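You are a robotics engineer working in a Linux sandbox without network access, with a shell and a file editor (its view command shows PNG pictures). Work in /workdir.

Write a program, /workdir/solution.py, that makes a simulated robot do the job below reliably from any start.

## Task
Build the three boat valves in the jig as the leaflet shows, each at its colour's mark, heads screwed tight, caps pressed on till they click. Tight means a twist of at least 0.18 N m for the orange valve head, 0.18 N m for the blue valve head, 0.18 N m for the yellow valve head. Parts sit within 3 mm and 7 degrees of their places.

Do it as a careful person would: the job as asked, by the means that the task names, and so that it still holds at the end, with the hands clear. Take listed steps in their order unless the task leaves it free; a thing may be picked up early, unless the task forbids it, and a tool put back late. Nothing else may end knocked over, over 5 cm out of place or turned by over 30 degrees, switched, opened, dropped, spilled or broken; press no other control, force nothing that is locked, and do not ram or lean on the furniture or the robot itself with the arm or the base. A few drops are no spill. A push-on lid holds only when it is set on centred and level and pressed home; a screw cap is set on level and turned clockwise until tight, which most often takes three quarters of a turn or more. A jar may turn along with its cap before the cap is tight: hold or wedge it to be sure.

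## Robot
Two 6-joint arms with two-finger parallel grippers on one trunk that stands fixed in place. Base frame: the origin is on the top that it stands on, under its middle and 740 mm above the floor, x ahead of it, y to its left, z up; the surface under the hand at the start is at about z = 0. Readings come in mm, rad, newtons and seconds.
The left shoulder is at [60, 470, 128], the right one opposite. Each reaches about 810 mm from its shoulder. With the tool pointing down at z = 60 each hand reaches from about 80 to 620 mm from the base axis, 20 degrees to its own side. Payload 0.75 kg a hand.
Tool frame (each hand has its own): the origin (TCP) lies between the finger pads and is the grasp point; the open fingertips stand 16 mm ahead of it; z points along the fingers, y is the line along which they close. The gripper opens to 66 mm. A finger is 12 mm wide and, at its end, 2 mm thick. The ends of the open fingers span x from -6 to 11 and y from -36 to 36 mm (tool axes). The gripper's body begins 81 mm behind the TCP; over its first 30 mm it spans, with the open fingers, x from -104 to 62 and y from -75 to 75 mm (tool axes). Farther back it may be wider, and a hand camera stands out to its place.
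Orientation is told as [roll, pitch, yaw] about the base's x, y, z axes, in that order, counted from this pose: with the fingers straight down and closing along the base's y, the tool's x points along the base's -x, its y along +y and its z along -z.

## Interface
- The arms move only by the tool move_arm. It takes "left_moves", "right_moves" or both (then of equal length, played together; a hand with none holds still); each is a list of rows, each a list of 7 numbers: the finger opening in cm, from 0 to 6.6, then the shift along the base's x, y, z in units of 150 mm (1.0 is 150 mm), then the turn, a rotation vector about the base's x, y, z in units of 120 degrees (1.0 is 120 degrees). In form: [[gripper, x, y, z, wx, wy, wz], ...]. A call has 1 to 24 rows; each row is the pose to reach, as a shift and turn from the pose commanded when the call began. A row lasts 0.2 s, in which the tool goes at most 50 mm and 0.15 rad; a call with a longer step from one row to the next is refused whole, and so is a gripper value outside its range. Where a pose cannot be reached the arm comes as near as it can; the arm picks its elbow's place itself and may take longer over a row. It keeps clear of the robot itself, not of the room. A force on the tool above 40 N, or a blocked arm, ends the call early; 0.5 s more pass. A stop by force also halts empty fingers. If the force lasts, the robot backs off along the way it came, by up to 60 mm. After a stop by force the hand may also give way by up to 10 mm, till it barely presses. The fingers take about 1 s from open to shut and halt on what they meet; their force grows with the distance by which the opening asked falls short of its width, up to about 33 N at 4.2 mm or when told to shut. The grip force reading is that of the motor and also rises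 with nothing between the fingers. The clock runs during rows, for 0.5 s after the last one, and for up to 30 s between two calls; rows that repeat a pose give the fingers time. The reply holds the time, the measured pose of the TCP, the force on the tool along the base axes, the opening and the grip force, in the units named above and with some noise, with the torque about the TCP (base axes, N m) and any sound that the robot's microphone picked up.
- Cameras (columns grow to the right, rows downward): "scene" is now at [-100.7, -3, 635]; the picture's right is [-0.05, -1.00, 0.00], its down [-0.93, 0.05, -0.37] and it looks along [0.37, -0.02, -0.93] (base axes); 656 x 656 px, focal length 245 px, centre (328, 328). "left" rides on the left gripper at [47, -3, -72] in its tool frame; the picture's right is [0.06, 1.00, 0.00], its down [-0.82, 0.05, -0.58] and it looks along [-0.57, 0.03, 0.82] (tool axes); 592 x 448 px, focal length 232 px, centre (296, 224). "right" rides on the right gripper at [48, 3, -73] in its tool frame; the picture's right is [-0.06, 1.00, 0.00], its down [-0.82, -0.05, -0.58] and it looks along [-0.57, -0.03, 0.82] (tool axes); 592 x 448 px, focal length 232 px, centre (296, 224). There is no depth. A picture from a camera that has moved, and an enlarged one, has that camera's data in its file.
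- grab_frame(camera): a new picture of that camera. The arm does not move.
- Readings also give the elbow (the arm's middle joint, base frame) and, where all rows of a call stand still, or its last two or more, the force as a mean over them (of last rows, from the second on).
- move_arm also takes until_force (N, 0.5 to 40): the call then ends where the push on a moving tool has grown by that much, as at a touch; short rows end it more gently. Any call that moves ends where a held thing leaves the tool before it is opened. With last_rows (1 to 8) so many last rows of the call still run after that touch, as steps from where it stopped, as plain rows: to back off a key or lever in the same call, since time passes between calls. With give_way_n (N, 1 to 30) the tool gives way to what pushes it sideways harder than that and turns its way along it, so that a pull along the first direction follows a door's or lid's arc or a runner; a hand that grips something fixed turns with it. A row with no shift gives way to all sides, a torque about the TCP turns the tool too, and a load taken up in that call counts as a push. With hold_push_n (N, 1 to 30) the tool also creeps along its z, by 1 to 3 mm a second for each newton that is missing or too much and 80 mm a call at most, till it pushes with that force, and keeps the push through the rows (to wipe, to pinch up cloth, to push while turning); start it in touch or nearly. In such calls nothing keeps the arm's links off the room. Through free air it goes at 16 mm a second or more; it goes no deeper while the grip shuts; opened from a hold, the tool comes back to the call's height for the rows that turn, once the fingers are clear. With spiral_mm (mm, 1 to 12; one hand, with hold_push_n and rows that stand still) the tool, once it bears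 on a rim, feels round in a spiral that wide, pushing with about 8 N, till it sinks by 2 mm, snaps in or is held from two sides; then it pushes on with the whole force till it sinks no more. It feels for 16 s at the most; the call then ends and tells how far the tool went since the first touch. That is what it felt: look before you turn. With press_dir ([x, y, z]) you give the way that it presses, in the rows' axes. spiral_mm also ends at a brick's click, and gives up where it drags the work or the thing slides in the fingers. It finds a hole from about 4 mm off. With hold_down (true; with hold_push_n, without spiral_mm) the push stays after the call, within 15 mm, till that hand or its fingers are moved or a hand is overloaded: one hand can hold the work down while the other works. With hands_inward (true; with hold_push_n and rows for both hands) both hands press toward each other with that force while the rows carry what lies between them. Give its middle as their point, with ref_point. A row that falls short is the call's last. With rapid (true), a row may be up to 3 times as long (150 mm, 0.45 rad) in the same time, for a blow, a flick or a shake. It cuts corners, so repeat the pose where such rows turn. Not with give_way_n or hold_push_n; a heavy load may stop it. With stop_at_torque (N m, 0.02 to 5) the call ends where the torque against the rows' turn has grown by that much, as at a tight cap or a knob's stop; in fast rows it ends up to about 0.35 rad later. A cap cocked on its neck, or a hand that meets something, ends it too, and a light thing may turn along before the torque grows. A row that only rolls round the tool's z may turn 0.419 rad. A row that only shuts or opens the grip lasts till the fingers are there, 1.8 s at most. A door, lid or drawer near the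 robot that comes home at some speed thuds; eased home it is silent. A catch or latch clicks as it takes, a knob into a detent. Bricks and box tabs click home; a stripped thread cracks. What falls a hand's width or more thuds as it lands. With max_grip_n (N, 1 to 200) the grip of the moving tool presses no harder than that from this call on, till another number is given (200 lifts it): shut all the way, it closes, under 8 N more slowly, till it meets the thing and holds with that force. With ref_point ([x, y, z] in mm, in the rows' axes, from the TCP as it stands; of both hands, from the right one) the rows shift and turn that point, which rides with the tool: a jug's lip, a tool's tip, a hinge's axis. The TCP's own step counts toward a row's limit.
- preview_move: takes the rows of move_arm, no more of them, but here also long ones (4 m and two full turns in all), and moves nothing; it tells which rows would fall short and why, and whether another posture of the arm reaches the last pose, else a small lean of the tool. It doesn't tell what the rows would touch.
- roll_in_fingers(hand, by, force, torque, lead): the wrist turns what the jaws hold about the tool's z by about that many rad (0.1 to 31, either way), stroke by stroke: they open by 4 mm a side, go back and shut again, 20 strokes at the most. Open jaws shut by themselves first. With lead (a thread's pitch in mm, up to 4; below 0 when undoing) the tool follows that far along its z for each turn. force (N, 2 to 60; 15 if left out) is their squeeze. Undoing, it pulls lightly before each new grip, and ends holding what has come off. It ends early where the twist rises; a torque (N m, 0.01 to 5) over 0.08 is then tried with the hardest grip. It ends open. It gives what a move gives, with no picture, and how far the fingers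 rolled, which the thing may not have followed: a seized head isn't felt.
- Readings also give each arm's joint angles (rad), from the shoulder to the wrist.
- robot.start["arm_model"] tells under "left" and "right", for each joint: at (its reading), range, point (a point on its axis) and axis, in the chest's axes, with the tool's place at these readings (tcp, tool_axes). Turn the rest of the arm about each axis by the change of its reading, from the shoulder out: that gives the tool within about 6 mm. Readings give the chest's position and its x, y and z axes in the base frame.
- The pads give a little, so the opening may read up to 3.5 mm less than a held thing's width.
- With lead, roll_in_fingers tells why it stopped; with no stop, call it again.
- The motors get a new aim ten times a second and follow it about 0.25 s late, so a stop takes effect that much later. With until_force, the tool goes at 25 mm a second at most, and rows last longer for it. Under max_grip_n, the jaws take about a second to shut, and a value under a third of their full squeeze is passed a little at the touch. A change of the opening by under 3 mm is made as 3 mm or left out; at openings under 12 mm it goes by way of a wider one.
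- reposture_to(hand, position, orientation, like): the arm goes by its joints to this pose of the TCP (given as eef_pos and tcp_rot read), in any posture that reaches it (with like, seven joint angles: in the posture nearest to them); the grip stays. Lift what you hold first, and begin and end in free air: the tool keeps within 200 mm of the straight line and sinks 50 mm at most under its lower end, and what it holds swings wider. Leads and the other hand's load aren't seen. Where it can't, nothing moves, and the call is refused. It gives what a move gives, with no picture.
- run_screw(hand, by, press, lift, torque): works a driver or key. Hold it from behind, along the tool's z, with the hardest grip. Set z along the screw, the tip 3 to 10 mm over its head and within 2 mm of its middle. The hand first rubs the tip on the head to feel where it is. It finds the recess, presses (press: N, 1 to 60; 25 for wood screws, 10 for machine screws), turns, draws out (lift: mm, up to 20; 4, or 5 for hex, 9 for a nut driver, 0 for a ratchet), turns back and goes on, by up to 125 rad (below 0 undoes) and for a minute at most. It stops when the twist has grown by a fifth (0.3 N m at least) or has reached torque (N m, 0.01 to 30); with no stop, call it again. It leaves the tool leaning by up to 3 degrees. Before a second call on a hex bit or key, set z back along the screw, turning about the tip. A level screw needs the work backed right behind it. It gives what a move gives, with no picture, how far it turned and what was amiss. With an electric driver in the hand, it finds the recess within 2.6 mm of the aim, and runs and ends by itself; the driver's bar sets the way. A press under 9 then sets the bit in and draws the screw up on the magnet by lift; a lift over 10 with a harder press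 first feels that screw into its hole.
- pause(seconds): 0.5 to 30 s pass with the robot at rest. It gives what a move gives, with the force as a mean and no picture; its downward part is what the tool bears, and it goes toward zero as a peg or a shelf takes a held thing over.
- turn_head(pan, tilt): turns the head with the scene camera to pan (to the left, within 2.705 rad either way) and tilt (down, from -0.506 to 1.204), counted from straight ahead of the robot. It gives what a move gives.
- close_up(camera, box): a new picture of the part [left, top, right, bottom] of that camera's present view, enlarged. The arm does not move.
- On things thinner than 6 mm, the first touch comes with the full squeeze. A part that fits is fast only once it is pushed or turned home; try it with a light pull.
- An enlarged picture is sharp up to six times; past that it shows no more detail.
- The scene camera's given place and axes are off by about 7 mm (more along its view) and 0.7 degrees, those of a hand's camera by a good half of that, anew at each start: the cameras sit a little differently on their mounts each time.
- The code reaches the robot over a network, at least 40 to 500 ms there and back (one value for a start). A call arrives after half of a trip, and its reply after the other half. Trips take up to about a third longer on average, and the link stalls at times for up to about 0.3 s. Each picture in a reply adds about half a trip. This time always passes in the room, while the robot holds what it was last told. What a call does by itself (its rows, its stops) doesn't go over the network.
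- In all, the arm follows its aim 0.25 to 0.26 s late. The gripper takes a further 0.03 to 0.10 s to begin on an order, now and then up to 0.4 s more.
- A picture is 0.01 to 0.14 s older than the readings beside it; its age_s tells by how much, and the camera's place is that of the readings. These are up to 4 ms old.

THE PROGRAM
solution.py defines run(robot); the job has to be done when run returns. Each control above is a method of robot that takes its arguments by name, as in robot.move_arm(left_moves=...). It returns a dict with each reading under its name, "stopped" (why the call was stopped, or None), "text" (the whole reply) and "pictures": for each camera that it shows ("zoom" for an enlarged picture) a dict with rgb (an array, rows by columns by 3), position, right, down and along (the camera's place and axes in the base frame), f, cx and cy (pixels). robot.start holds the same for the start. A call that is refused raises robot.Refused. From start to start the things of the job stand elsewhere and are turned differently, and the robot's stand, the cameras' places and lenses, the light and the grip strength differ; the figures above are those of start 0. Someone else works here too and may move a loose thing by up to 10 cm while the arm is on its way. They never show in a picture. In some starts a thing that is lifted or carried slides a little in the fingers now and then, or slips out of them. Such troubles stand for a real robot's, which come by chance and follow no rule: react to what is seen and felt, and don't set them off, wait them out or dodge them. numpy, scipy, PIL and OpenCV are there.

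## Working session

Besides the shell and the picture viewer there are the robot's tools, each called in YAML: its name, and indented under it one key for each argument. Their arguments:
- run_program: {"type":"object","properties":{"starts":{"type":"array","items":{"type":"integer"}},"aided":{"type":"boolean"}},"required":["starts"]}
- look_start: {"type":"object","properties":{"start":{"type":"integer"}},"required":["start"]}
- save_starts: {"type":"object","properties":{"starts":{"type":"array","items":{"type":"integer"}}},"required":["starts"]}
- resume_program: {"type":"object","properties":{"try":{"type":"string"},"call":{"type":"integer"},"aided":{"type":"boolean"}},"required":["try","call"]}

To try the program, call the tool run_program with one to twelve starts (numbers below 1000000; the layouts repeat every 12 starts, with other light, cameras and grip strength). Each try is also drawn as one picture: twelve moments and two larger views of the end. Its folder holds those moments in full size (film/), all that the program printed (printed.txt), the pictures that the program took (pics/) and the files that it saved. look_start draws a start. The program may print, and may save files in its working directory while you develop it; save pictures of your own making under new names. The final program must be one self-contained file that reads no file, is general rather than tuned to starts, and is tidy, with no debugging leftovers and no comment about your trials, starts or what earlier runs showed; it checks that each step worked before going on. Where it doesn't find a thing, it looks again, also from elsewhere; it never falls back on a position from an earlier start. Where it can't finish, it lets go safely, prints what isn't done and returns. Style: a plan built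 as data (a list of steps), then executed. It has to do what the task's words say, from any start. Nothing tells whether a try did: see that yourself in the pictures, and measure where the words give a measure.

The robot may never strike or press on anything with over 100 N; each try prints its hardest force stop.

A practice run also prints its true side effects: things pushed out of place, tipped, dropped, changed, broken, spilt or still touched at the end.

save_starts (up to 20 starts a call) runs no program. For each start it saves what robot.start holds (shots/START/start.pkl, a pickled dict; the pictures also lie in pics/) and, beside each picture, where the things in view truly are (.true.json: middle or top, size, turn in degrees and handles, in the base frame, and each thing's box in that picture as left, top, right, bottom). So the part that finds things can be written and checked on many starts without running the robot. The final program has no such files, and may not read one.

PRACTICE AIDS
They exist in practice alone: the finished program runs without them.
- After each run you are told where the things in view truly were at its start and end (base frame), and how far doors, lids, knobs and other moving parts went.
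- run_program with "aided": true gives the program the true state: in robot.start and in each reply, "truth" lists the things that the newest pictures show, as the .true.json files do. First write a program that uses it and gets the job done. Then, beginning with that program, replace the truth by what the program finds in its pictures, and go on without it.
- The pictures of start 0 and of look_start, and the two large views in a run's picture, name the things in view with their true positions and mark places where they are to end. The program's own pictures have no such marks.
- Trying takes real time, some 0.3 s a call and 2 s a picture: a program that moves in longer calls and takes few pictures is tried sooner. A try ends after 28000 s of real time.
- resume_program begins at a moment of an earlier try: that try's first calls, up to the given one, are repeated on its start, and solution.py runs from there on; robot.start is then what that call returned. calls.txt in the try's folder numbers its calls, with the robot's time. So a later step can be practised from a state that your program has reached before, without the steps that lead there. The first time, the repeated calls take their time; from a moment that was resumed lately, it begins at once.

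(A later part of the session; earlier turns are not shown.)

```bash
cd /workdir && cat src/c_arm.py src/d_room.py
```

```text
# ------------------------------------------------------------------ one arm

JOINTS = [0, 1, 3, 4, 5, 6]
OPEN = 66.0
PLAY = np.array([3.0, 11.0, 6.0, 2.2, 1.5, 1.5]) / 1000        # half the lag that friction can hold
SAG = np.array([0.0, -14.0, -6.0, 0.0, -2.0, 0.0]) / 1000      # the lag that the arm's weight causes
STIFFNESS = np.array([43.0, 265.0, 227.0, 10.4, 37.0, 10.4]) * 1000
SMALLEST_TURN = np.array([0.8, 0.8, 0.8, 1.5, 1.0, 3.0]) / 1000
STRAIGHTEST_ELBOW = 0.5


def between(one, other, share):
    axes = turn(share * turn_of(other[:3, :3] @ one[:3, :3].T)) @ one[:3, :3]
    return frame(one[:3, 3] + share * (other[:3, 3] - one[:3, 3]), axes)


def gap(one, other):
    """The shift and the turn, in base axes, from one pose to the other."""
    return np.r_[other[:3, 3] - one[:3, 3], turn_of(other[:3, :3] @ one[:3, :3].T)]


class Arm:
    """An arm's kinematics, corrected by calibration, and moves that allow for its joints' friction."""

    def __init__(self, robot, side):
        self.robot, self.side = robot, side
        model, chest = robot.start["arm_model"][side], np.array(robot.start["chest position"])
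        self.zero, self.limits = np.array(model["at"])[JOINTS], np.array(model["range"])[JOINTS]
        self.pivots, axes = np.array(model["point"])[JOINTS] + chest, np.array(model["axis"])[JOINTS]
        self.axes = axes / np.linalg.norm(axes, axis=1)[:, None]
        self.rest = frame(model["tcp"] + chest, Rotation.from_matrix(np.transpose(model["tool_axes"])).as_matrix())
        self.shoulder = self.pivots[0, :2]
        self.offsets, self.mount_error = np.zeros(6), np.zeros(6)
        self.opening, self.play, self.preload = OPEN, PLAY.copy(), np.zeros(6)
        self.part, self.held = None, np.eye(4)
        self.note(robot.start)
        self.aim = self.joints + SAG / 2
        self.mount = inverse(self.forward(self.joints)) @ camera_of(robot.start["pictures"][side])

    def chain(self, joints):
        """The tool's pose and its Jacobian."""
        axes, place, columns = np.eye(3), np.zeros(3), []
        for axis, pivot, angle in zip(self.axes, self.pivots, joints - self.zero):
            columns.append((axes @ axis, axes @ pivot + place))
            step = turn(axis * angle)
            axes, place = axes @ step, place + axes @ (pivot - step @ pivot)
        pose = frame(place, axes) @ self.rest
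        spins, pivots = np.moveaxis(columns, 1, 0)
        return pose, np.c_[np.cross(spins, pose[:3, 3] - pivots), spins].T

    def forward(self, joints):
        return self.chain(joints)[0]

    def solve(self, pose, joints):
        """The joint angles near the given ones that give a pose, or None."""
        for _ in range(20):
            now, jacobian = self.chain(joints)
            step = np.linalg.lstsq(jacobian, gap(now, pose), rcond=None)[0]
            joints = joints + step / max(1.0, np.abs(step).max() / 0.4)
            if np.abs(step).max() < 1e-4:
                return joints
        return None

    def posture_for(self, tool):
        """The joint readings that truly put the tool at a pose, or None where that is out of easy reach."""
        def bearing(pose):
            return np.arctan2(*(carry(pose, (0, 0, -200))[:2] - self.shoulder)[::-1])
        swing = wrap(bearing(tool) - bearing(self.rest))
        roll = yaw_of(tool) - yaw_of(self.rest) - swing
        guess = self.zero + (swing * self.axes[0, 2], 0, 0, 0, 0, roll * self.axes[5, 2])
        joints = self.solve(tool, guess)
        if joints is None:
            return None
        joints = wrap(joints - self.offsets)
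        within = (joints > self.limits[:, 0] + 0.12) & (joints < self.limits[:, 1] - 0.12)
        return joints if within.all() and joints[2] > STRAIGHTEST_ELBOW and joints[4] > 0.3 else None

    def note(self, reply):
        """Takes in a reply. The TCP's place is read more finely than the joints, and refines them."""
        self.reply = reply
        joints = self.reading("joint angles")[JOINTS]
        pose, jacobian = self.chain(joints)
        self.joints = joints + np.linalg.pinv(jacobian[:3]) @ (self.reading("eef_pos") - pose[:3, 3])

    def reading(self, name):
        return np.array(self.reply[f"{self.side}_{name}"], float)

    @property
    def tool(self):
        return self.forward(self.joints + self.offsets)

    @property
    def width(self):
        return float(self.reading("grip_width"))

    def eye(self, joints):
        return self.forward(joints + self.offsets) @ self.mount @ nudge(self.mount_error)

    def send(self, aims, **options):
        """Plays joint aims as rows. Returns why the move was stopped, if it was."""
        for first in range(0, len(aims), 20):
            origin = self.forward(self.aim)
            rows = [[self.opening / 10, *(gap(origin, self.forward(aim)) / np.repeat([150, 120 * DEG], 3))]
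                    for aim in aims[first:first + 20]]
            self.aim = aims[first:first + 20][-1]
            self.note(self.robot.move_arm(**{f"{self.side}_moves": np.array(rows).tolist()}, **options))
            if self.reply["stopped"]:
                self.aim, self.preload = self.joints + SAG, np.zeros(6)
                return self.reply["stopped"]
        return None

    def follow(self, postures, pace=30.0, rests=1, **options):
        """Goes through joint postures at up to pace mm a row. Each joint's aim leads it by the
        lag that its friction holds, which is learnt from the misses."""
        lag, before = self.aim - self.joints - self.preload, self.preload
        aims, last, preload = [self.aim], self.joints, self.preload
        for posture in postures:
            moving = np.abs(posture - last) > SMALLEST_TURN
            preload = np.where(moving, np.sign(posture - last) * self.play, preload)
            posture = np.where(moving, posture, last)
            start, end = last + lag + preload, posture + lag + preload
            size = np.abs(self.chain(last)[1] @ (posture - last)).reshape(2, 3)
            size = np.maximum(size, np.abs(self.chain(posture)[1] @ (posture - last)).reshape(2, 3))
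            count = int(max(np.linalg.norm(size, axis=1) / (pace, 0.1))) + 1
            aims += [start + (end - start) * (k + 1) / count for k in range(count)]
            last = posture
        short = np.abs(last - self.joints).max() < 0.08
        self.preload = preload
        stopped = self.send(aims[1:] + aims[-1:] * rests, **options)
        if short and not stopped:
            reversed_ = before * preload < 0
            self.play += 0.15 * reversed_ * np.sign(preload) * (last - self.joints)
            self.play = np.clip(self.play, 0.4 * PLAY, 2 * PLAY)
            self.preload = np.sign(preload) * self.play
        return stopped

    def slide(self, goal, **options):
        """Moves the tool along a straight line."""
        start, joints, postures = self.tool, self.joints + self.offsets, []
        count = int(np.linalg.norm(gap(start, goal)[:3]) / 25) + 1
        for k in range(count):
            joints = self.solve(between(start, goal, (k + 1) / count), joints)
            if joints is None:
                raise Trouble(f"the {self.side} hand cannot reach there")
            postures.append(joints - self.offsets)
        return self.follow(postures, **options)


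# ------------------------------------------------------------------ calibration

class Calibration:
    """What is known of the joints' offsets, the cameras' mounts and the jig's place.
    Every fit of a thing in a picture adds to it."""

    def __init__(self, arms):
        arm_doubt = [0.03, 0.02, 0.02, 0.05, 0.05, 0.05, 5, 5, 7, 0.006, 0.006, 0.006]
        self.doubt = np.r_[arm_doubt * 2, 6, 6, 10, 0.012, 0.012, 0.012, 500, 500, 0.4, 1]
        self.root, self.state = np.diag(1 / self.doubt), np.zeros(34)
        self.scene_error, self.jig_place = self.state[24:30], self.state[30:]
        for arm, first in zip(arms, (0, 12)):
            arm.offsets, arm.mount_error = self.state[first:first + 6], self.state[first + 6:first + 12]

    @property
    def jig(self):
        return upright(*self.jig_place)

    def learn(self, miss, fit, rows=slice(0, 6), noise=(0.3, 0.002)):
        """Adjusts the state so that miss(), the error of a fitted pose in its own axes, gets small.
        Returns whether the fit was plausible; if not, nothing changes."""
        spread = np.linalg.inv(fit.weight + 1e-4 * np.eye(6)) + np.diag(np.repeat(noise, 3) ** 2)
        whiten, known = np.linalg.inv(np.linalg.cholesky(spread[rows, rows])), self.state.copy()

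        def misses(state):
            self.state[:] = state
            return np.r_[whiten @ miss()[rows], self.root @ (state - known)]
        result = least_squares(misses, known, x_scale=self.doubt, method="lm", max_nfev=300)
        plausible = result.cost < 25
        self.state[:] = result.x if plausible else known
        if plausible:
            self.root = np.linalg.qr(result.jac, mode="r")
        return plausible


# ------------------------------------------------------------------ what stands in the room

class Part:
    def __init__(self, kind, colour, pose):
        self.kind, self.colour, self.pose = kind, colour, pose

    def __str__(self):
        return f"{self.colour} {self.kind}"

    @property
    def pieces(self):
        return part_pieces(self.kind, self.colour)


def hand_points(opening):
    """Points all over the hand, in the tool frame."""
    back = np.array([0, 5, 10, 16, 24, 34, 48, 70])[:, None]
    finger = np.vstack([tip + thick * TIP_THICK + back * (way[0], thick * EDGE_FRONT[1], -1)
                        for tip, way in ((TIP_FRONT, EDGE_FRONT), (TIP_BACK, EDGE_BACK)) for thick in (0, 1)])
    finger = np.vstack([finger, (finger[8:16] + finger[24:]) / 2]) + (0, opening / 2, 0)
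    body = np.mgrid[-104:62:8j, -75:75:7j, -171:-81:3j].reshape(3, -1).T
    camera = np.mgrid[25:70:3j, -22:22:3j, -56:-55].reshape(3, -1).T
    return np.vstack([finger, finger * (1, -1, 1), body, camera])


def part_points(kind):
    return np.vstack([piece.loops[0][::6] for piece in SHAPES[kind]])


class Room:
    """The things that a hand has to keep clear of."""

    LEAFLET_HALF, LEAFLET_DEPTH, LEAFLET_HEIGHT, LEAFLET_LEAN, RAIL_HEIGHT = 210, 195, 265, 0.45, 135
    TRUNK_LEAN = np.array([-0.2, 0.0, 1.0])

    def __init__(self, arms, calibration):
        self.calibration = calibration
        self.posts = [(*arm.shoulder, radius, top) for arm in arms for radius, top in ((125, 25), (85, 190))]
        self.posts.append((0, 0, 50, 30))
        self.loose, self.built, self.pocket_of = [], {colour: [] for colour in COLOURS}, {}
        self.leaflet, self.rail = None, np.inf

    def pocket(self, colour):
        return self.calibration.jig @ frame((0, self.pocket_of[colour], JIG_FLOOR))

    def clearance(self, points, without=None):
        """The least distance from these points to anything but the table and one part."""
        parts = [part for part in sum(self.built.values(), self.loose) if part is not without]
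        posts = np.array(self.posts + [(*part.pose[:2, 3], piece.loops[0][0, 0] if index else RADIUS[part.kind],
                                        part.pose[2, 3] + piece.loops[-1][0, 2])
                                       for part in parts for index, piece in enumerate(SHAPES[part.kind])])
        height = points[:, 2]
        beside = np.linalg.norm(points[:, None, :2] - posts[:, :2], axis=2) - posts[:, 2]
        gaps = [np.maximum(beside, height[:, None] - posts[:, 3]).min(1),
                np.maximum(self.rail - points[:, 0], height - self.RAIL_HEIGHT) - 10,
                np.linalg.norm(points - height[:, None] * self.TRUNK_LEAN, axis=1) - 40]
        if self.pocket_of:
            local = carry(inverse(self.calibration.jig), points)
            gaps.append(np.c_[np.abs(local[:, :2]) - JIG_HALF, height - JIG_TOP].max(1))
        if self.leaflet is not None:
            behind, aside, _ = carry(inverse(self.leaflet), points).T
            gaps.append(np.max([self.LEAFLET_LEAN * height - behind, behind - self.LEAFLET_DEPTH,
                                np.abs(aside) - self.LEAFLET_HALF, height - self.LEAFLET_HEIGHT], axis=0) - 10)
        return float(np.min(gaps))

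    def on_free_table(self, place):
        """Whether a loose part could stand at a place."""
        point = np.array([[*place, 1.0]])
        fixed = [np.linalg.norm(place - post[:2]) > post[2] - 15 for post in np.array(self.posts)]
        inside_jig = (np.abs(carry(inverse(self.calibration.jig), point)[0, :2]) < JIG_HALF).all()
        behind_leaflet = False
        if self.leaflet is not None:
            behind, aside, _ = carry(inverse(self.leaflet), point)[0]
            behind_leaflet = behind > 0 and abs(aside) < self.LEAFLET_HALF + 0.2 * behind
        return all(fixed) and not inside_jig and not behind_leaflet and -150 < place[0] < self.rail \
            and abs(place[1]) < 660
```

```bash
cd /workdir && cat src/e_work.py; cat src/z_dev.py; cat exp.py; cat mk.sh
```

```text
# ------------------------------------------------------------------ the work

KINDS_OF = {**{colour: ("base", "head", "cap") for colour in COLOURS}, "white": ("poppet",), "black": ("seal",)}

# How a part is held: its width there, the fingertips' height on it and the squeeze. How it is
# fitted, in heights over the pocket's floor: the top that it has to pass, and its seat.
Handling = namedtuple("Handling", "width tips squeeze entry seat aside", defaults=(0.0,))
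HANDLING = {
    "base": Handling(34.8, 21.5, 25, 7.0, 0.0),
    "poppet": Handling(12.0, 15.0, 15, 34.0, 20.0),
    "seal": Handling(5.0, 4.0, 12, 34.0, 18.0, 21.0),
    "head": Handling(48.6, 4.5, 25, 46.0, 30.0),
    "cap": Handling(35.0, 4.5, 20, 54.0, 50.0),
}
PAD_MIDDLE = 2.8
HOVER = 60.0


def grip_on(kind, yaw, lean=0.0, toward=0.0):
    """The tool's pose for holding a part that stands at the origin. With a lean, the fingers
    point outward along the bearing toward."""
    tips = frame((0, 0, HANDLING[kind].tips + 6 * abs(np.sin(lean))),
                 turn(lean * np.array([np.sin(toward), -np.cos(toward), 0])) @ turn((0, 0, yaw)))
    return tips @ POINT_DOWN @ frame((-PAD_MIDDLE, -HANDLING[kind].aside, -TIP_AHEAD))


def opening_for(kind):
    return min(HANDLING[kind].width + 18, OPEN)


class Builder:
    def __init__(self, robot):
        self.robot = robot
        self.arms = [Arm(robot, side) for side in ("left", "right")]
        self.calibration = Calibration(self.arms)
        self.room = Room(self.arms, self.calibration)
        self.balance = {}

    # -------------------------------------------------------------- pictures

    def shot(self, name, picture, camera):
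        shot = Shot(picture, camera, self.balance.get(name))
        self.balance[name] = shot.balance
        return shot

    def scene_shot(self, box=None):
        reply = self.robot.close_up(camera="scene", box=box) if box else self.robot.grab_frame(camera="scene")
        picture = reply["pictures"]["zoom" if box else "scene"]
        stated = camera_of(picture)
        shot = self.shot("scene", picture, stated @ nudge(self.calibration.scene_error))
        shot.camera_now = lambda: stated @ nudge(self.calibration.scene_error)
        return shot

    def hand_shot(self, arm, hide_fingers=True):
        picture = self.robot.grab_frame(camera=arm.side)["pictures"][arm.side]
        joints = arm.solve(camera_of(picture) @ inverse(arm.mount), arm.joints)
        arm.joints = arm.joints if joints is None else joints
        joints = arm.joints
        shot = self.shot(arm.side, picture, arm.eye(joints))
        shot.camera_now = lambda: arm.eye(joints)
        for loop in finger_outlines(arm.width) if hide_fingers else ():
            shot.block(shot.project(loop, arm.tool))
        return shot

    def learn(self, shot, fit, true_pose, **options):
        """Calibrates on a thing fitted in a shot; true_pose(seen) tells where it must be.
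        Returns where the thing is now seen, or None if the fit is not plausible."""
        relative = inverse(shot.camera) @ fit.pose

        def miss():
            seen = shot.camera_now() @ relative
            return change_of(inverse(seen) @ true_pose(seen))
        plausible = self.calibration.learn(miss, fit, **options)
        shot.camera = shot.camera_now()
        return shot.camera @ relative if plausible else None

    def hide_parts(self, shot, parts):
        for part in parts:
            for piece, _ in part.pieces:
                shot.block(shot.outline(piece, part.pose))

    def measure_jig(self, shot, guess=None):
        """Fits the jig in a shot and calibrates on it. Returns its pose as seen, or None."""
        rough = guess is not None
        fit = shot.fit(jig_pieces(self.room.pocket_of), guess if rough else self.calibration.jig,
                       [30, 30, 30, 0.1, 0.1, 0.1] if rough else [3, 3, 1, 0.003, 0.003, 0.005],
                       (14, 12, 8, 5, 3, 2, 2) if rough else (8, 5, 3, 2))
        trace("jig", shot, fit)
        if fit.support < 0.5 or fit.count < 60:
            return None
        return self.learn(shot, fit, lambda seen: self.calibration.jig)

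    # -------------------------------------------------------------- finding things

    def park(self, arm, swing=0.0):
        sign = np.sign(arm.shoulder[1])
        place = arm.shoulder + 270 * np.array([np.cos(swing), -sign * np.sin(swing)])
        posture = arm.posture_for(upright(*place, 230, -sign * swing) @ POINT_DOWN)
        if np.abs(posture - arm.joints).max() > 0.1:
            self.travel(arm, posture)

    def find_jig(self):
        for tilt in (1.05, 1.2, 0.9):
            self.robot.turn_head(pan=0.0, tilt=tilt)
            self.overview = self.scene_shot()
            shot = self.scene_shot(self.box_round(self.overview, (20, 700), (-330, 330)))
            marks = marks_in(shot)
            if marks:
                pose, self.room.pocket_of = marks
                self.calibration.jig_place[:] = (*pose[:2, 3], 0, yaw_of(pose))
                if self.measure_jig(shot, pose) is not None:
                    self.overview.camera = self.overview.camera_now()
                    self.room.leaflet, self.room.rail = table_ends(self.overview)
                    return
        raise Trouble("the jig is not to be seen")

    @staticmethod
    def box_round(shot, xs, ys):
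        pixels = shot.project([(x, y, 0) for x in xs for y in ys])
        half = min(np.ptp(pixels, axis=0).max() / 2, shot.size.min() / 2)
        middle = np.clip((pixels.min(0) + pixels.max(0)) / 2, half, shot.size - half)
        return [int(value) for value in (*(middle - half), *(middle + half))]

    def parts_in(self, shot, wanted):
        found = [(score, kind, pose, colour) for colour, kinds in KINDS_OF.items()
                 for score, kind, pose in shot.standing_parts(kinds, colour, wanted)]
        return [(score, Part(kind, colour, pose)) for score, kind, pose, colour in found]

    def survey(self):
        """Lists the loose parts that the scene camera sees."""
        found = []
        for ys in ((170, 640), (-240, 240), (-640, -170)):
            shot = self.scene_shot(self.box_round(self.overview, (-100, 650), ys))
            found += self.parts_in(shot, self.room.on_free_table)
        self.room.loose = []
        for _, part in sorted(found, key=lambda find: -find[0]):
            if all(apart(part.pose, other.pose) > 25 for other in self.room.loose):
                self.room.loose.append(part)

    def calibrate(self, arm):
        """Finds how the arm and its camera truly stand, from its own fingers and views of the jig."""
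        shot = self.hand_shot(arm, hide_fingers=False)
        fit = shot.fit(finger_edges(arm.width), arm.tool, [6, 6, 6, 0.006, 0.006, 0.006], (24, 16, 8, 4, 2))
        trace("fingers", shot, fit)
        if fit.support < 0.5 or self.learn(shot, fit, lambda seen: arm.tool, noise=(0.1, 0.002)) is None:
            raise Trouble(f"the {arm.side} camera does not show its fingers")
        sign, learnt = np.sign(arm.shoulder[1]), 0
        for x, y, z, yaw, lean in ((-30, 90, 190, -0.6, 0), (-20, 110, 100, 0.1, 0), (40, 170, 100, -2.0, 0),
                                   (0, 260, 130, -1.5, 0.5), (70, 140, 130, -2.9, 0.0), (-50, 150, 90, -0.9, 0)):
            view = self.calibration.jig @ upright(x, sign * y, z, sign * yaw) @ nudge([0, 0, 0, 0, -lean, 0]) @ POINT_DOWN
            for pull in np.arange(0, 0.5, 0.04):
                goal = frame((*(pull * (arm.shoulder - view[:2, 3])), 0)) @ view
                posture = arm.posture_for(goal)
                if posture is not None and self.room.clearance(carry(goal, hand_points(OPEN))) > 25:
                    self.travel(arm, posture, rests=3)
                    shot = self.hand_shot(arm)
                    guess = jig_near(shot, self.calibration.jig, self.room.pocket_of)
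                    learnt += self.measure_jig(shot, guess) is not None
                    break
        self.park(arm)
        if learnt < 3:
            raise Trouble(f"the {arm.side} hand could not be calibrated")

    # -------------------------------------------------------------- moving

    def travel(self, arm, posture, **options):
        """Swings an arm to a posture, as low as there is room for."""
        points = hand_points(arm.opening)
        if arm.part:
            points = np.vstack([points, carry(arm.held, part_points(arm.part.kind))])

        def raised(joints, height):
            tool = lifted(arm.forward(joints + arm.offsets), height)
            for pull in (0, 0.06, 0.12, 0.2, 0.3):
                found = arm.posture_for(frame((*(pull * (arm.shoulder - tool[:2, 3])), 0)) @ tool)
                if found is not None:
                    return np.r_[found[:5], joints[5] + wrap(found[5] - joints[5])]
            return joints

        def room_on(path):
            samples = np.vstack([np.linspace(a, b, int(np.abs(b - a).max() / 0.08) + 2)[1:]
                                 for a, b in zip([arm.joints] + path, path)])
            clouds = (carry(arm.forward(joints + arm.offsets), points) for joints in samples)
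            return min(min(self.room.clearance(cloud, arm.part), cloud[:, 2].min() - 10) for cloud in clouds)
        best = None
        for height in (0, 30, 60, 110, 170):
            path = [raised(arm.joints, height), raised(posture, height), posture] if height else [posture]
            room = room_on(path)
            if best is None or room > best[0] + 2:
                best = room, path
            if room > 14:
                break
        self.check(arm, arm.follow(best[1], pace=30 if arm.part else 40, **options))

    def check(self, arm, stopped):
        if stopped:
            raise Trouble(f"the {arm.side} hand was stopped: {stopped}")

    def slide(self, arm, goal, **options):
        self.check(arm, arm.slide(goal, **options))

    def choose_grip(self, arm, part, leans=(0.0,)):
        """The roomiest grip on a standing part that the arm reaches, as (cost, grip), or None."""
        place, options = frame(part.pose[:3, 3]), []
        toward = np.arctan2(*(place[:2, 3] - arm.shoulder)[::-1])
        points = hand_points(opening_for(part.kind))
        for lean in leans:
            for yaw in toward + (np.array([0, np.pi]) if lean > 0.2 else np.arange(-11, 12) * 15 * DEG):
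                grip = grip_on(part.kind, yaw, lean, toward)
                posture = arm.posture_for(lifted(place @ grip, HOVER))
                if posture is not None:
                    room = self.room.clearance(carry(place @ grip, points), part)
                    if room > 2:
                        cost = max(12 - room, 0) + 30 * lean + abs(posture[5]) + 10 * max(0.9 - posture[2], 0)
                        options.append((cost, grip))
        return min(options, key=lambda option: option[0], default=None)

    def spot(self, arm, part):
        """Measures a standing part with the hand's camera. Returns whether it is there."""
        shot = self.hand_shot(arm)
        score, pose = shot.match(part.kind, part.colour, part.pose, int(18 * shot.scale_at(part.pose[:3, 3])))
        if score < 0.5:
            trace("match", shot, Fit(pose, score, 0, 0), part.pieces)
            return False
        fit = shot.fit(part.pieces, pose, [4, 4, 3, 0.03, 0.03, 0.3 if part.kind == "base" else 1e-3], (8, 5, 3, 2))
        trace(str(part), shot, fit, part.pieces)
        if fit.support < 0.5:
            return False
        seen = self.learn(shot, fit, lambda seen: upright(*seen[:2, 3], 0, yaw_of(seen)), rows=slice(2, 5),
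                          noise=(1.0, 0.01))
        if seen is None:
            return False
        fit = shot.fit(part.pieces, upright(*seen[:2, 3], 0, yaw_of(seen)),
                       [4, 4, 0.2, 0.003, 0.003, 0.3 if part.kind == "base" else 1e-3], (3, 2))
        part.pose = upright(*fit.pose[:2, 3], 0, yaw_of(fit.pose))
        return True

    def measure_held(self, arm, shot):
        part = arm.part
        fit = shot.fit(part.pieces, arm.tool @ arm.held, [2, 2, 1, 0.008, 0.008, 0.06 if part.kind == "base" else 1e-3],
                       (10, 6, 4, 2, 2))
        trace("held " + str(part), shot, fit, part.pieces)
        if fit.support < 0.45:
            return False
        arm.held = inverse(arm.tool) @ fit.pose
        part.pose = fit.pose
        return True

    def pick(self, arm, part, grip):
        kind = part.kind

        def tool(height):
            return lifted(frame(part.pose[:3, 3]) @ grip, height)
        arm.opening = opening_for(kind)
        self.travel(arm, arm.posture_for(tool(HOVER)), rests=2)
        if not self.spot(arm, part):
            raise Trouble(f"the {part} is not where it was")
        self.slide(arm, tool(HEIGHT[kind] - HANDLING[kind].tips + 8), rests=2)
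        if not self.spot(arm, part):
            raise Trouble(f"the {part} is not where it was")
        for height in (5, 0):
            self.slide(arm, tool(height))
        note("at grip", gap(arm.tool, tool(0)))
        arm.opening = 0.0
        arm.send([arm.aim] * 3, max_grip_n=HANDLING[kind].squeeze)
        note("gripped", arm.width, arm.reading("grip_force"))
        held = inverse(arm.tool) @ part.pose
        held[1, 3] -= carry(held, (0, 0, HANDLING[kind].tips))[1] - HANDLING[kind].aside
        arm.part, arm.held = part, held
        self.room.loose.remove(part)
        self.slide(arm, lifted(arm.tool, 50), rests=2)
        if not self.measure_held(arm, self.hand_shot(arm)):
            raise Trouble(f"the {part} is not in the hand")
        note("held change", change_of(inverse(held) @ arm.held), arm.width)

    def choose_setting(self, arm, target, yaws):
        """The best of these turns for setting the held part on a target, as (cost, part's pose), or None."""
        points, options = hand_points(opening_for(arm.part.kind)), []
        for yaw in yaws:
            pose = target @ upright(0, 0, 0, yaw)
            tool = pose @ inverse(arm.held)
            posture = arm.posture_for(lifted(tool, 30))
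            if posture is not None:
                room = self.room.clearance(carry(lifted(tool, 30), points), arm.part)
                if room > 2:
                    options.append((max(20 - room, 0) + abs(posture[5]) + 10 * max(0.9 - posture[2], 0), pose))
        return min(options, key=lambda option: option[0], default=None)

    def let_go(self, arm, rise=45):
        part, arm.part = arm.part, None
        arm.opening = opening_for(part.kind)
        arm.send([arm.aim] * 2, max_grip_n=200)
        self.slide(arm, lifted(arm.tool, rise), rests=2)

    def line_up(self, arm, colour):
        """Brings the held part over its valve. Returns the pose that it is to have on the pocket's floor."""
        part, handling = arm.part, HANDLING[arm.part.kind]
        yaws = np.array([-90, 90]) * DEG if part.kind == "base" else np.arange(0, 360, 15) * DEG
        _, pose = self.choose_setting(arm, lifted(self.room.pocket(colour), handling.entry), yaws)
        spin = upright(0, 0, 0, yaw_of(pose) - yaw_of(self.calibration.jig))
        self.travel(arm, arm.posture_for(lifted(pose, 30) @ inverse(arm.held)))
        self.slide(arm, lifted(pose, 12) @ inverse(arm.held), rests=2)
        shot = self.hand_shot(arm)
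        before = arm.held
        if not self.measure_held(arm, shot):
            raise Trouble(f"the {part} is not in the hand")
        note("held change", change_of(inverse(before) @ arm.held))
        self.hide_parts(shot, sum(self.room.built.values(), [part]))
        seen = self.measure_jig(shot)
        if seen is None:
            raise Trouble("the jig is not to be seen")
        note("jig off", gap(self.room.pocket(colour), seen @ frame((0, self.room.pocket_of[colour], JIG_FLOOR))))
        pocket = seen @ frame((0, self.room.pocket_of[colour], JIG_FLOOR))
        return upright(*pocket[:3, 3], yaw_of(pocket)) @ spin

    def lower(self, arm, floor, heights):
        for height in heights:
            self.slide(arm, lifted(floor, height) @ inverse(arm.held), pace=12)
            note("lower", height, gap(arm.tool @ arm.held, lifted(floor, height)), arm.reading("contact_force"))

    def insert(self, arm, colour):
        part, handling = arm.part, HANDLING[arm.part.kind]
        floor = self.line_up(arm, colour)
        self.lower(arm, floor, (handling.entry + 5, handling.entry + 1, handling.entry - 4, handling.seat - 1.5))
        self.let_go(arm)
        part.pose = lifted(floor, handling.seat)
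        self.room.built[colour].append(part)
        shot = self.hand_shot(arm)
        fit = shot.fit(part.pieces, part.pose, [4, 4, 6, 0.1, 0.1, 0.1 if part.kind == "base" else 1e-3])
        trace("placed " + str(part), shot, fit, part.pieces)
        note("placed off", gap(part.pose, fit.pose))


# ---- development wrapper
import pickle, time, traceback
from PIL import Image
np.set_printoptions(precision=2, suppress=True, linewidth=190)
LOG = []; DEV = {'n': 0, 'k': 0}
class Logged:
    def __init__(s, robot):
        s.r = robot; s.start = robot.start; s.Refused = robot.Refused; s.truth = robot.start.get('truth'); s.last = robot.start; DEV['robot'] = s
    def __getattr__(s, name):
        def call(**kw):
            r = getattr(s.r, name)(**kw); DEV['n'] += 1
            if r.get('truth'): s.truth = r['truth']
            if 'time' in r: s.last = r
            LOG.append(dict(n=DEV['n'], call=name, args=kw, reply={k: v for k, v in r.items() if k != 'pictures'}))
            if r.get('stopped'): note('STOPPED', r['stopped'])
            for k in r:
                if 'sound' in k or 'heard' in k or 'micro' in k: note('SOUND', k, r[k])
            return r
        return call
def dump():
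    pickle.dump(LOG, open('log.pkl', 'wb'))
def note(*a):
    a = [x * [1, 1, 1, 1 / DEG, 1 / DEG, 1 / DEG] if isinstance(x, np.ndarray) and x.shape == (6,) else x for x in a]
    print('[%d]' % DEV['n'], *a)
def trace(tag, shot, fit, pieces=None):
    DEV['k'] += 1
    extra = ''
    T = DEV['robot'].truth
    if T and pieces is not None:
        T = T['things'] if isinstance(T, dict) else T
        w = tag.split(); c = [t for t in T if t['name'].split()[0] == w[-2:][0] and t['name'].split()[-1] == w[-1]]
        if c:
            m = carry(fit.pose, (0, 0, HEIGHT[w[-1]] / 2)); t = min(c, key=lambda t: np.linalg.norm(t['centre'] - m))
            extra = 'TRUE %s yaw %s tilt %s err %s' % (t['centre'], t['yaw'], t.get('tilt'), m - t['centre'])
    note('#%d' % DEV['k'], tag, 'sup %.2f n %d' % (fit.support, fit.count), fit.pose[:3, 3], 'yaw %.1f tilt %.1f' % (yaw_of(fit.pose) / DEG, tilt_of(fit.pose) / DEG), extra)
    im = np.clip(shot.rgb * (0.6 + 0.4 * shot.clear[..., None]), 0, 255).astype(np.uint8)
    try:
        e = finger_edges(66) if tag == 'fingers' else shot.edges(pieces or jig_pieces(DEV['B'].room.pocket_of), fit.pose)
        for p in shot.project(e.points, fit.pose):
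            if abs(p).max() < 3000: cv2.circle(im, (int(p[0] * 16 - 8), int(p[1] * 16 - 8)), 12, (255, 0, 255), -1, cv2.LINE_AA, 4)
    except Exception as x: print('trace', x)
    Image.fromarray(im).save('t%03d.jpg' % DEV['k'], quality=88)
def show_state(B):
    for a in B.arms: print(a.side, 'offsets', a.offsets / DEG, 'mount', a.mount_error * [1, 1, 1, 57.3, 57.3, 57.3], 'play', a.play * 1000)
    print('scene', B.calibration.scene_error * [1, 1, 1, 57.3, 57.3, 57.3], 'jig', B.calibration.jig_place * [1, 1, 1, 57.3])
    print('leaflet', None if B.room.leaflet is None else (B.room.leaflet[:2, 3], round(yaw_of(B.room.leaflet) / DEG, 1)), 'rail', B.room.rail)
    print('loose', [(str(p), np.round(p.pose[:2, 3]).tolist()) for p in B.room.loose])

def checkpoint(B):
    d = dict(arms=[{k: v for k, v in a.__dict__.items() if k not in ('robot', 'part', 'reply')} for a in B.arms],
             parts=[a.part and a.part.__dict__ for a in B.arms], state=B.calibration.state, root=B.calibration.root,
             loose=[p.__dict__ for p in B.room.loose], built={c: [p.__dict__ for p in v] for c, v in B.room.built.items()},
             room={k: getattr(B.room, k) for k in ('pocket_of', 'leaflet', 'rail')}, balance=B.balance, n=DEV['n'], k=DEV['k'],
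             last={k: v for k, v in DEV['robot'].last.items() if k != 'pictures'},
             over=dict(camera=B.overview.camera, focal=B.overview.focal, centre=B.overview.centre, size=B.overview.size))
    pickle.dump(d, open('ck_%d.pkl' % DEV['n'], 'wb')); note('checkpoint')
def restore(robot):
    import base64
    d = pickle.loads(base64.b64decode(CK)); B = Builder.__new__(Builder); B.robot = robot; B.arms = []
    def part(p):
        o = Part.__new__(Part); o.__dict__.update(p); return o
    for a, p in zip(d['arms'], d['parts']):
        A = Arm.__new__(Arm); A.__dict__.update(a); A.robot = robot; A.part = p and part(p); A.reply = d['last']; B.arms.append(A)
    B.calibration = Calibration(B.arms); B.calibration.state[:] = d['state']; B.calibration.root = d['root']
    B.room = Room(B.arms, B.calibration); B.room.__dict__.update(d['room']); B.room.loose = [part(p) for p in d['loose']]
    B.room.built = {c: [part(p) for p in v] for c, v in d['built'].items()}; B.balance = d['balance']
    B.overview = Shot.__new__(Shot); B.overview.__dict__.update(d['over']); DEV.update(n=d['n'], k=d['k'], B=B); robot.last = d['last']
    return B
def run(robot):
    robot = Logged(robot); B = restore(robot); L, R = B.arms; arm = L
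    try:
        seal = B.room.built['blue'][-1]; floor = lifted(seal.pose, -18)
        arm.opening = 39.5
        grip = upright(0, 0, 0, -0.9) @ POINT_DOWN @ frame((-3, 0, -TIP_AHEAD))
        tool = lambda h: lifted(frame(floor[:3, 3]) @ grip, h)
        B.travel(arm, arm.posture_for(tool(80)))
        B.slide(arm, tool(56), rests=2)
        shot = B.hand_shot(arm); base = B.room.built['blue'][0]
        fit = shot.fit(seal.pieces, lifted(floor, 32), [4, 4, 3, 0.1, 0.1, 1e-3]); trace('placed black seal', shot, fit, seal.pieces)
        for h in (48, 43): B.slide(arm, tool(h)); note(h, gap(arm.tool, tool(0)))
        for i in range(14):
            down = np.linalg.solve(arm.chain(arm.joints)[1], [0, 0, -2, 0, 0, 0])
            arm.send([arm.aim + down] * 3); note(i, gap(tool(0), arm.tool), arm.reading('mean force') if 'left_mean force' in arm.reply else arm.reading('contact_force'), (arm.aim - arm.joints)[1:3] * 1000)
        B.slide(arm, tool(60), rests=2)
        shot = B.hand_shot(arm)
        fit = shot.fit(seal.pieces, lifted(floor, 18), [4, 4, 3, 0.1, 0.1, 1e-3]); trace('placed black seal', shot, fit, seal.pieces)
        B.park(L); checkpoint(B)
        part = [p for p in B.room.loose if str(p) == 'blue head'][0]
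        B.pick(R, part, B.choose_grip(R, part)[1])
        floor = B.line_up(R, 'blue'); DEV['floor'] = floor; print(repr(floor.tolist())); checkpoint(B)
    except Exception: traceback.print_exc(file=__import__('sys').stdout)
    dump()
# usage: mk.sh [exp file] [checkpoint]
cat src/[a-f]_*.py src/z_dev.py ${1:-exp.py} > solution.py
if [ -n "$2" ]; then echo "CK='$(base64 -w0 $2)'" >> solution.py; fi
python3 -c "import ast;ast.parse(open('solution.py').read())"
```

```bash
cd /workdir && ls pics runs runs/012_start1 runs/012_start1/film && cat runs/012_start1/printed.txt && cat mont.py crop.py an10.py
```

```text
pics:
all.png
m.png
m2.png

runs:
002_start1
003_start1
004_start1
005_start1
006_start1
007_start1
008_start1
009_start1
010_start1
011_start1
012_start1

runs/012_start1:
calls.txt
ck_126.pkl
ck_138.pkl
film
film.png
log.pkl
pics
printed.txt
solution.py
t035.jpg
t036.jpg
t037.jpg
t038.jpg
t039.jpg
t040.jpg
t041.jpg

runs/012_start1/film:
00_131s.png
01_139s.png
02_146s.png
03_146s.png
04_156s.png
05_165s.png
06_174s.png
07_184s.png
08_196s.png
09_196s.png
10_208s.png
11_210s.png
[107] #35 placed black seal sup 0.84 n 135 [268.75   2.04  45.7 ] yaw -28.9 tilt 2.4 TRUE [271.0, 0.0, 49.0] yaw -173.0 tilt 2 err [-2.19  1.88  0.7 ]
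[108] 48 [ -1.12  -1.28 -48.54  -0.26   0.1   -0.13]
[109] 43 [ -0.44  -0.37 -42.86   0.11   0.01  -0.16]
[110] 0 [ 0.43  0.57 40.87 -0.1  -0.01  0.17] [ 0.28 -0.9   2.13] [-0.81 -1.95]
[111] 1 [ 0.44  0.18 39.53 -0.24 -0.06  0.27] [ 1.37 -1.22  4.69] [ 0.37 -1.75]
[112] 2 [ 0.45 -0.13 39.12 -0.3  -0.03  0.06] [ 0.82 -0.2   7.01] [1.29 2.07]
[113] 3 [ 0.46 -0.62 38.36 -0.51 -0.12 -0.24] [ 0.71 -1.62  7.9 ] [3.65 2.14]
[114] 4 [ 0.57 -0.82 37.84 -0.58 -0.15 -0.24] [ 0.57 -0.26  7.91] [5.18 4.52]
[115] 5 [ 0.67 -1.02 37.12 -0.65 -0.19 -0.24] [ 0.77 -0.2  10.57] [6.53 6.52]
[116] 6 [ 1.07 -1.42 35.86 -0.91 -0.2  -0.04] [ 1.06 -1.94 13.33] [8.39 5.73]
[117] 7 [ 1.16 -1.42 35.75 -0.96 -0.23 -0.04] [ 0.29  0.3  14.26] [10.69  8.15]
[118] 8 [ 1.28 -1.51 35.72 -1.04 -0.37 -0.03] [ 0.41  0.38 17.06] [13.7   9.58]
[119] 9 [ 1.39 -1.61 35.67 -1.19 -0.44  0.08] [-0.1   1.16 18.13] [17.23 10.03]
[120] 10 [ 1.39 -1.61 35.66 -1.24 -0.46  0.2 ] [-0.57  2.86 20.29] [19.78 12.36]
[121] 11 [ 1.39 -1.61 35.68 -1.53 -0.59  0.2 ] [-0.64  2.22 21.5 ] [25.76  8.69]
[122] 12 [ 1.39 -1.62 35.66 -1.63 -0.63  0.2 ] [-1.24  3.71 23.88] [28.99  9.76]
[123] 13 [ 1.39 -1.62 35.54 -1.7  -0.67  0.09] [-1.83  5.1  26.3 ] [31.87 11.13]
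[125] #36 placed black seal sup 0.53 n 135 [268.81   1.6   38.65] yaw -29.0 tilt 7.1 TRUE [270.0, 0.0, 44.0] yaw -172.0 tilt 16 err [-1.5   1.98 -1.38]
[126] checkpoint
[128] #37 blue head sup 0.86 n 121 [ 114.31 -258.48   -2.15] yaw -0.0 tilt 0.5 TRUE [112.0, -260.0, 14.0] yaw 113.0 tilt 0 err [ 2.24  1.6  -2.15]
[130] #38 blue head sup 0.88 n 156 [ 114.56 -258.24   -1.68] yaw 0.0 tilt 0.7 TRUE [112.0, -260.0, 14.0] yaw 113.0 tilt 0 err [ 2.63  1.91 -1.68]
[132] at grip [ 0.26  0.06  0.46 -0.06 -0.04  0.11]
[133] gripped 47.8 24.0
[135] #39 held blue head sup 0.82 n 180 [ 116.84 -257.38   50.14] yaw 0.1 tilt 0.5 TRUE [114.0, -259.0, 65.0] yaw 112.0 tilt 1 err [ 2.83  1.5  -0.87]
[135] held change [ 0.43  0.82 -0.95 -0.04  0.06  0.  ] 47.8
[138] #40 held blue head sup 0.86 n 180 [268.72   1.02  68.77] yaw -14.0 tilt 0.9 TRUE [269.0, -2.0, 83.0] yaw 98.0 tilt 0 err [-0.17  3.21 -0.23]
[138] held change [-0.03 -0.12  0.01 -0.34  0.24 -0.  ]
[138] #41 jig sup 0.99 n 209 [270.06   2.77   0.6 ] yaw 1.2 tilt 0.1 
[138] jig off [ 1.1   0.31 -0.03  0.08 -0.04 -0.03]
[[0.970558225632329, 0.24086662420814006, 0.0, 268.4845921627072], [-0.24086662420814006, 0.9705582256323289, 0.0, 3.3441862679107244], [0.0, 0.0, 1.0, 13.512109011210928], [0.0, 0.0, 0.0, 1.0]]
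[138] checkpoint
import sys
from PIL import Image, ImageDraw
def mont(files,out,cols=3,scale=1.0,rot=False):
    ims=[Image.open(f).convert('RGB') for f in files]
    if rot: ims=[i.rotate(180) for i in ims]
    w=int(max(i.width for i in ims)*scale); h=int(max(i.height for i in ims)*scale)
    W=Image.new('RGB',(w*cols,h*((len(ims)+cols-1)//cols)))
    for k,(i,f) in enumerate(zip(ims,files)):
        i=i.resize((int(i.width*scale),int(i.height*scale)),Image.LANCZOS)
        ImageDraw.Draw(i).text((3,3),f.split('/')[-1],fill=(255,0,255))
        W.paste(i,((k%cols)*w,(k//cols)*h))
    W.save(out)
if __name__=='__main__':
    a=sys.argv[1:]
    mont(a[4:],a[0],int(a[1]),float(a[2]),a[3]=='1')
import sys, glob, numpy as np
from PIL import Image, ImageDraw
# crop.py cols files... : brightened centre crops
cols=int(sys.argv[1]); ims=[]
for f in sys.argv[2:]:
    im=Image.open(f).convert('RGB').crop((146,20,446,300)).resize((450,420),Image.LANCZOS)
    im=Image.fromarray((255*(np.array(im)/255)**0.7).astype(np.uint8)); ImageDraw.Draw(im).text((3,3),f.split('/')[-1],fill=(255,0,255)); ims.append(np.array(im))
while len(ims)%cols: ims.append(ims[0]*0)
Image.fromarray(np.vstack([np.hstack(ims[i:i+cols]) for i in range(0,len(ims),cols)])).save('/workdir/pics/m.png')
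import pickle,sys
exec(open('solution.py').read())
class R: start=pickle.load(open('shots/1/start.pkl','rb'))
L=pickle.load(open(sys.argv[1],'rb')); side=sys.argv[2]; a,b=int(sys.argv[3]),int(sys.argv[4])
np.set_printoptions(precision=1,formatter={'float':lambda v:'%6.2f'%v})
A=Arm(R,side); cmd=None; X=[];T=[]
for d in L:
    r=d['reply']
    if not a<=d['n']<=b or 'time' not in r: continue
    A.note(r)
    if cmd is None: cmd=A.forward(A.joints)
    else:
        w=np.array(d['args'][side+'_moves'][-1]); cmd=frame(cmd[:3,3]+w[1:4]*150,turn(w[4:]*120*DEG)@cmd[:3,:3])
    lag=A.solve(cmd,A.joints)-A.joints; Jc=A.chain(A.joints)[1]
    F=A.reading('mean force') if side+'_mean force' in r else A.reading('contact_force'); M=A.reading('torque')
    tau=-(Jc[:3].T@F/1000+Jc[3:].T@M); X.append(lag); T.append(tau)
    print(d['n'],'lag',lag*1000,'tau',tau,'F',F,'M',M)
X=np.array(X);T=np.array(T)
print([np.polyfit(X[:,j],T[:,j],1)[0].round(1) for j in range(6)]); print(A.joints, Jc[2])
```

View /workdir/start0/pics/000_scene.png

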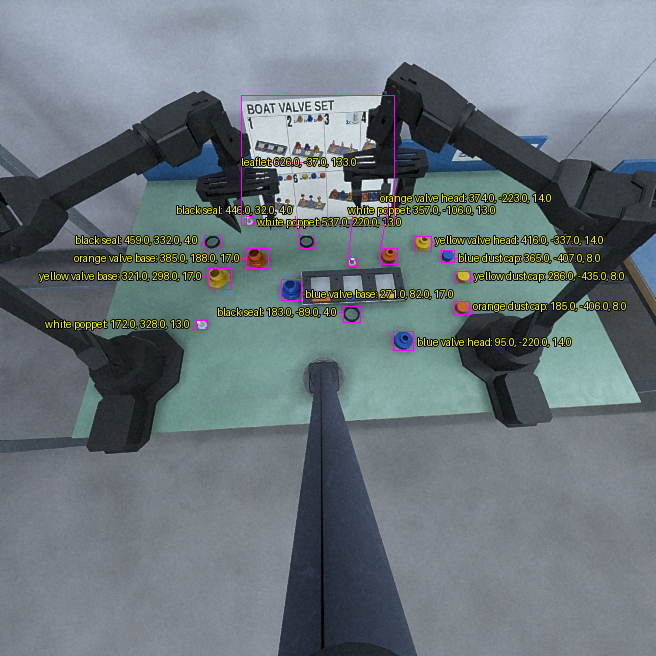

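```bash
cd /workdir && for d in runs/00[2-4]*; do echo $d; ls $d/pics | grep -v json | tr '\n' ' '; echo; done; ls runs/012_start1/pics | grep -v json; python3 crop.py 3 runs/012_start1/t035.jpg runs/012_start1/t036.jpg runs/012_start1/t040.jpg
```

```text
runs/002_start1
000_left.png 000_right.png 000_scene.png 
runs/003_start1
000_left.png 000_right.png 000_scene.png 002_scene.png 003_zoom.png 004_zoom.png 
runs/004_start1
000_left.png 000_right.png 000_scene.png 004_left.png 007_left.png 008_zoom.png 009_zoom.png 010_zoom.png 011_zoom.png 012_zoom.png 013_zoom.png 015_left.png 016_zoom.png 019_left.png 020_zoom.png 022_left.png 023_zoom.png 026_left.png 027_zoom.png 031_right.png 032_zoom.png 034_right.png 035_zoom.png 
133_left.png
153_left.png
157_right.png
159_right.png
164_right.png
168_right.png
```

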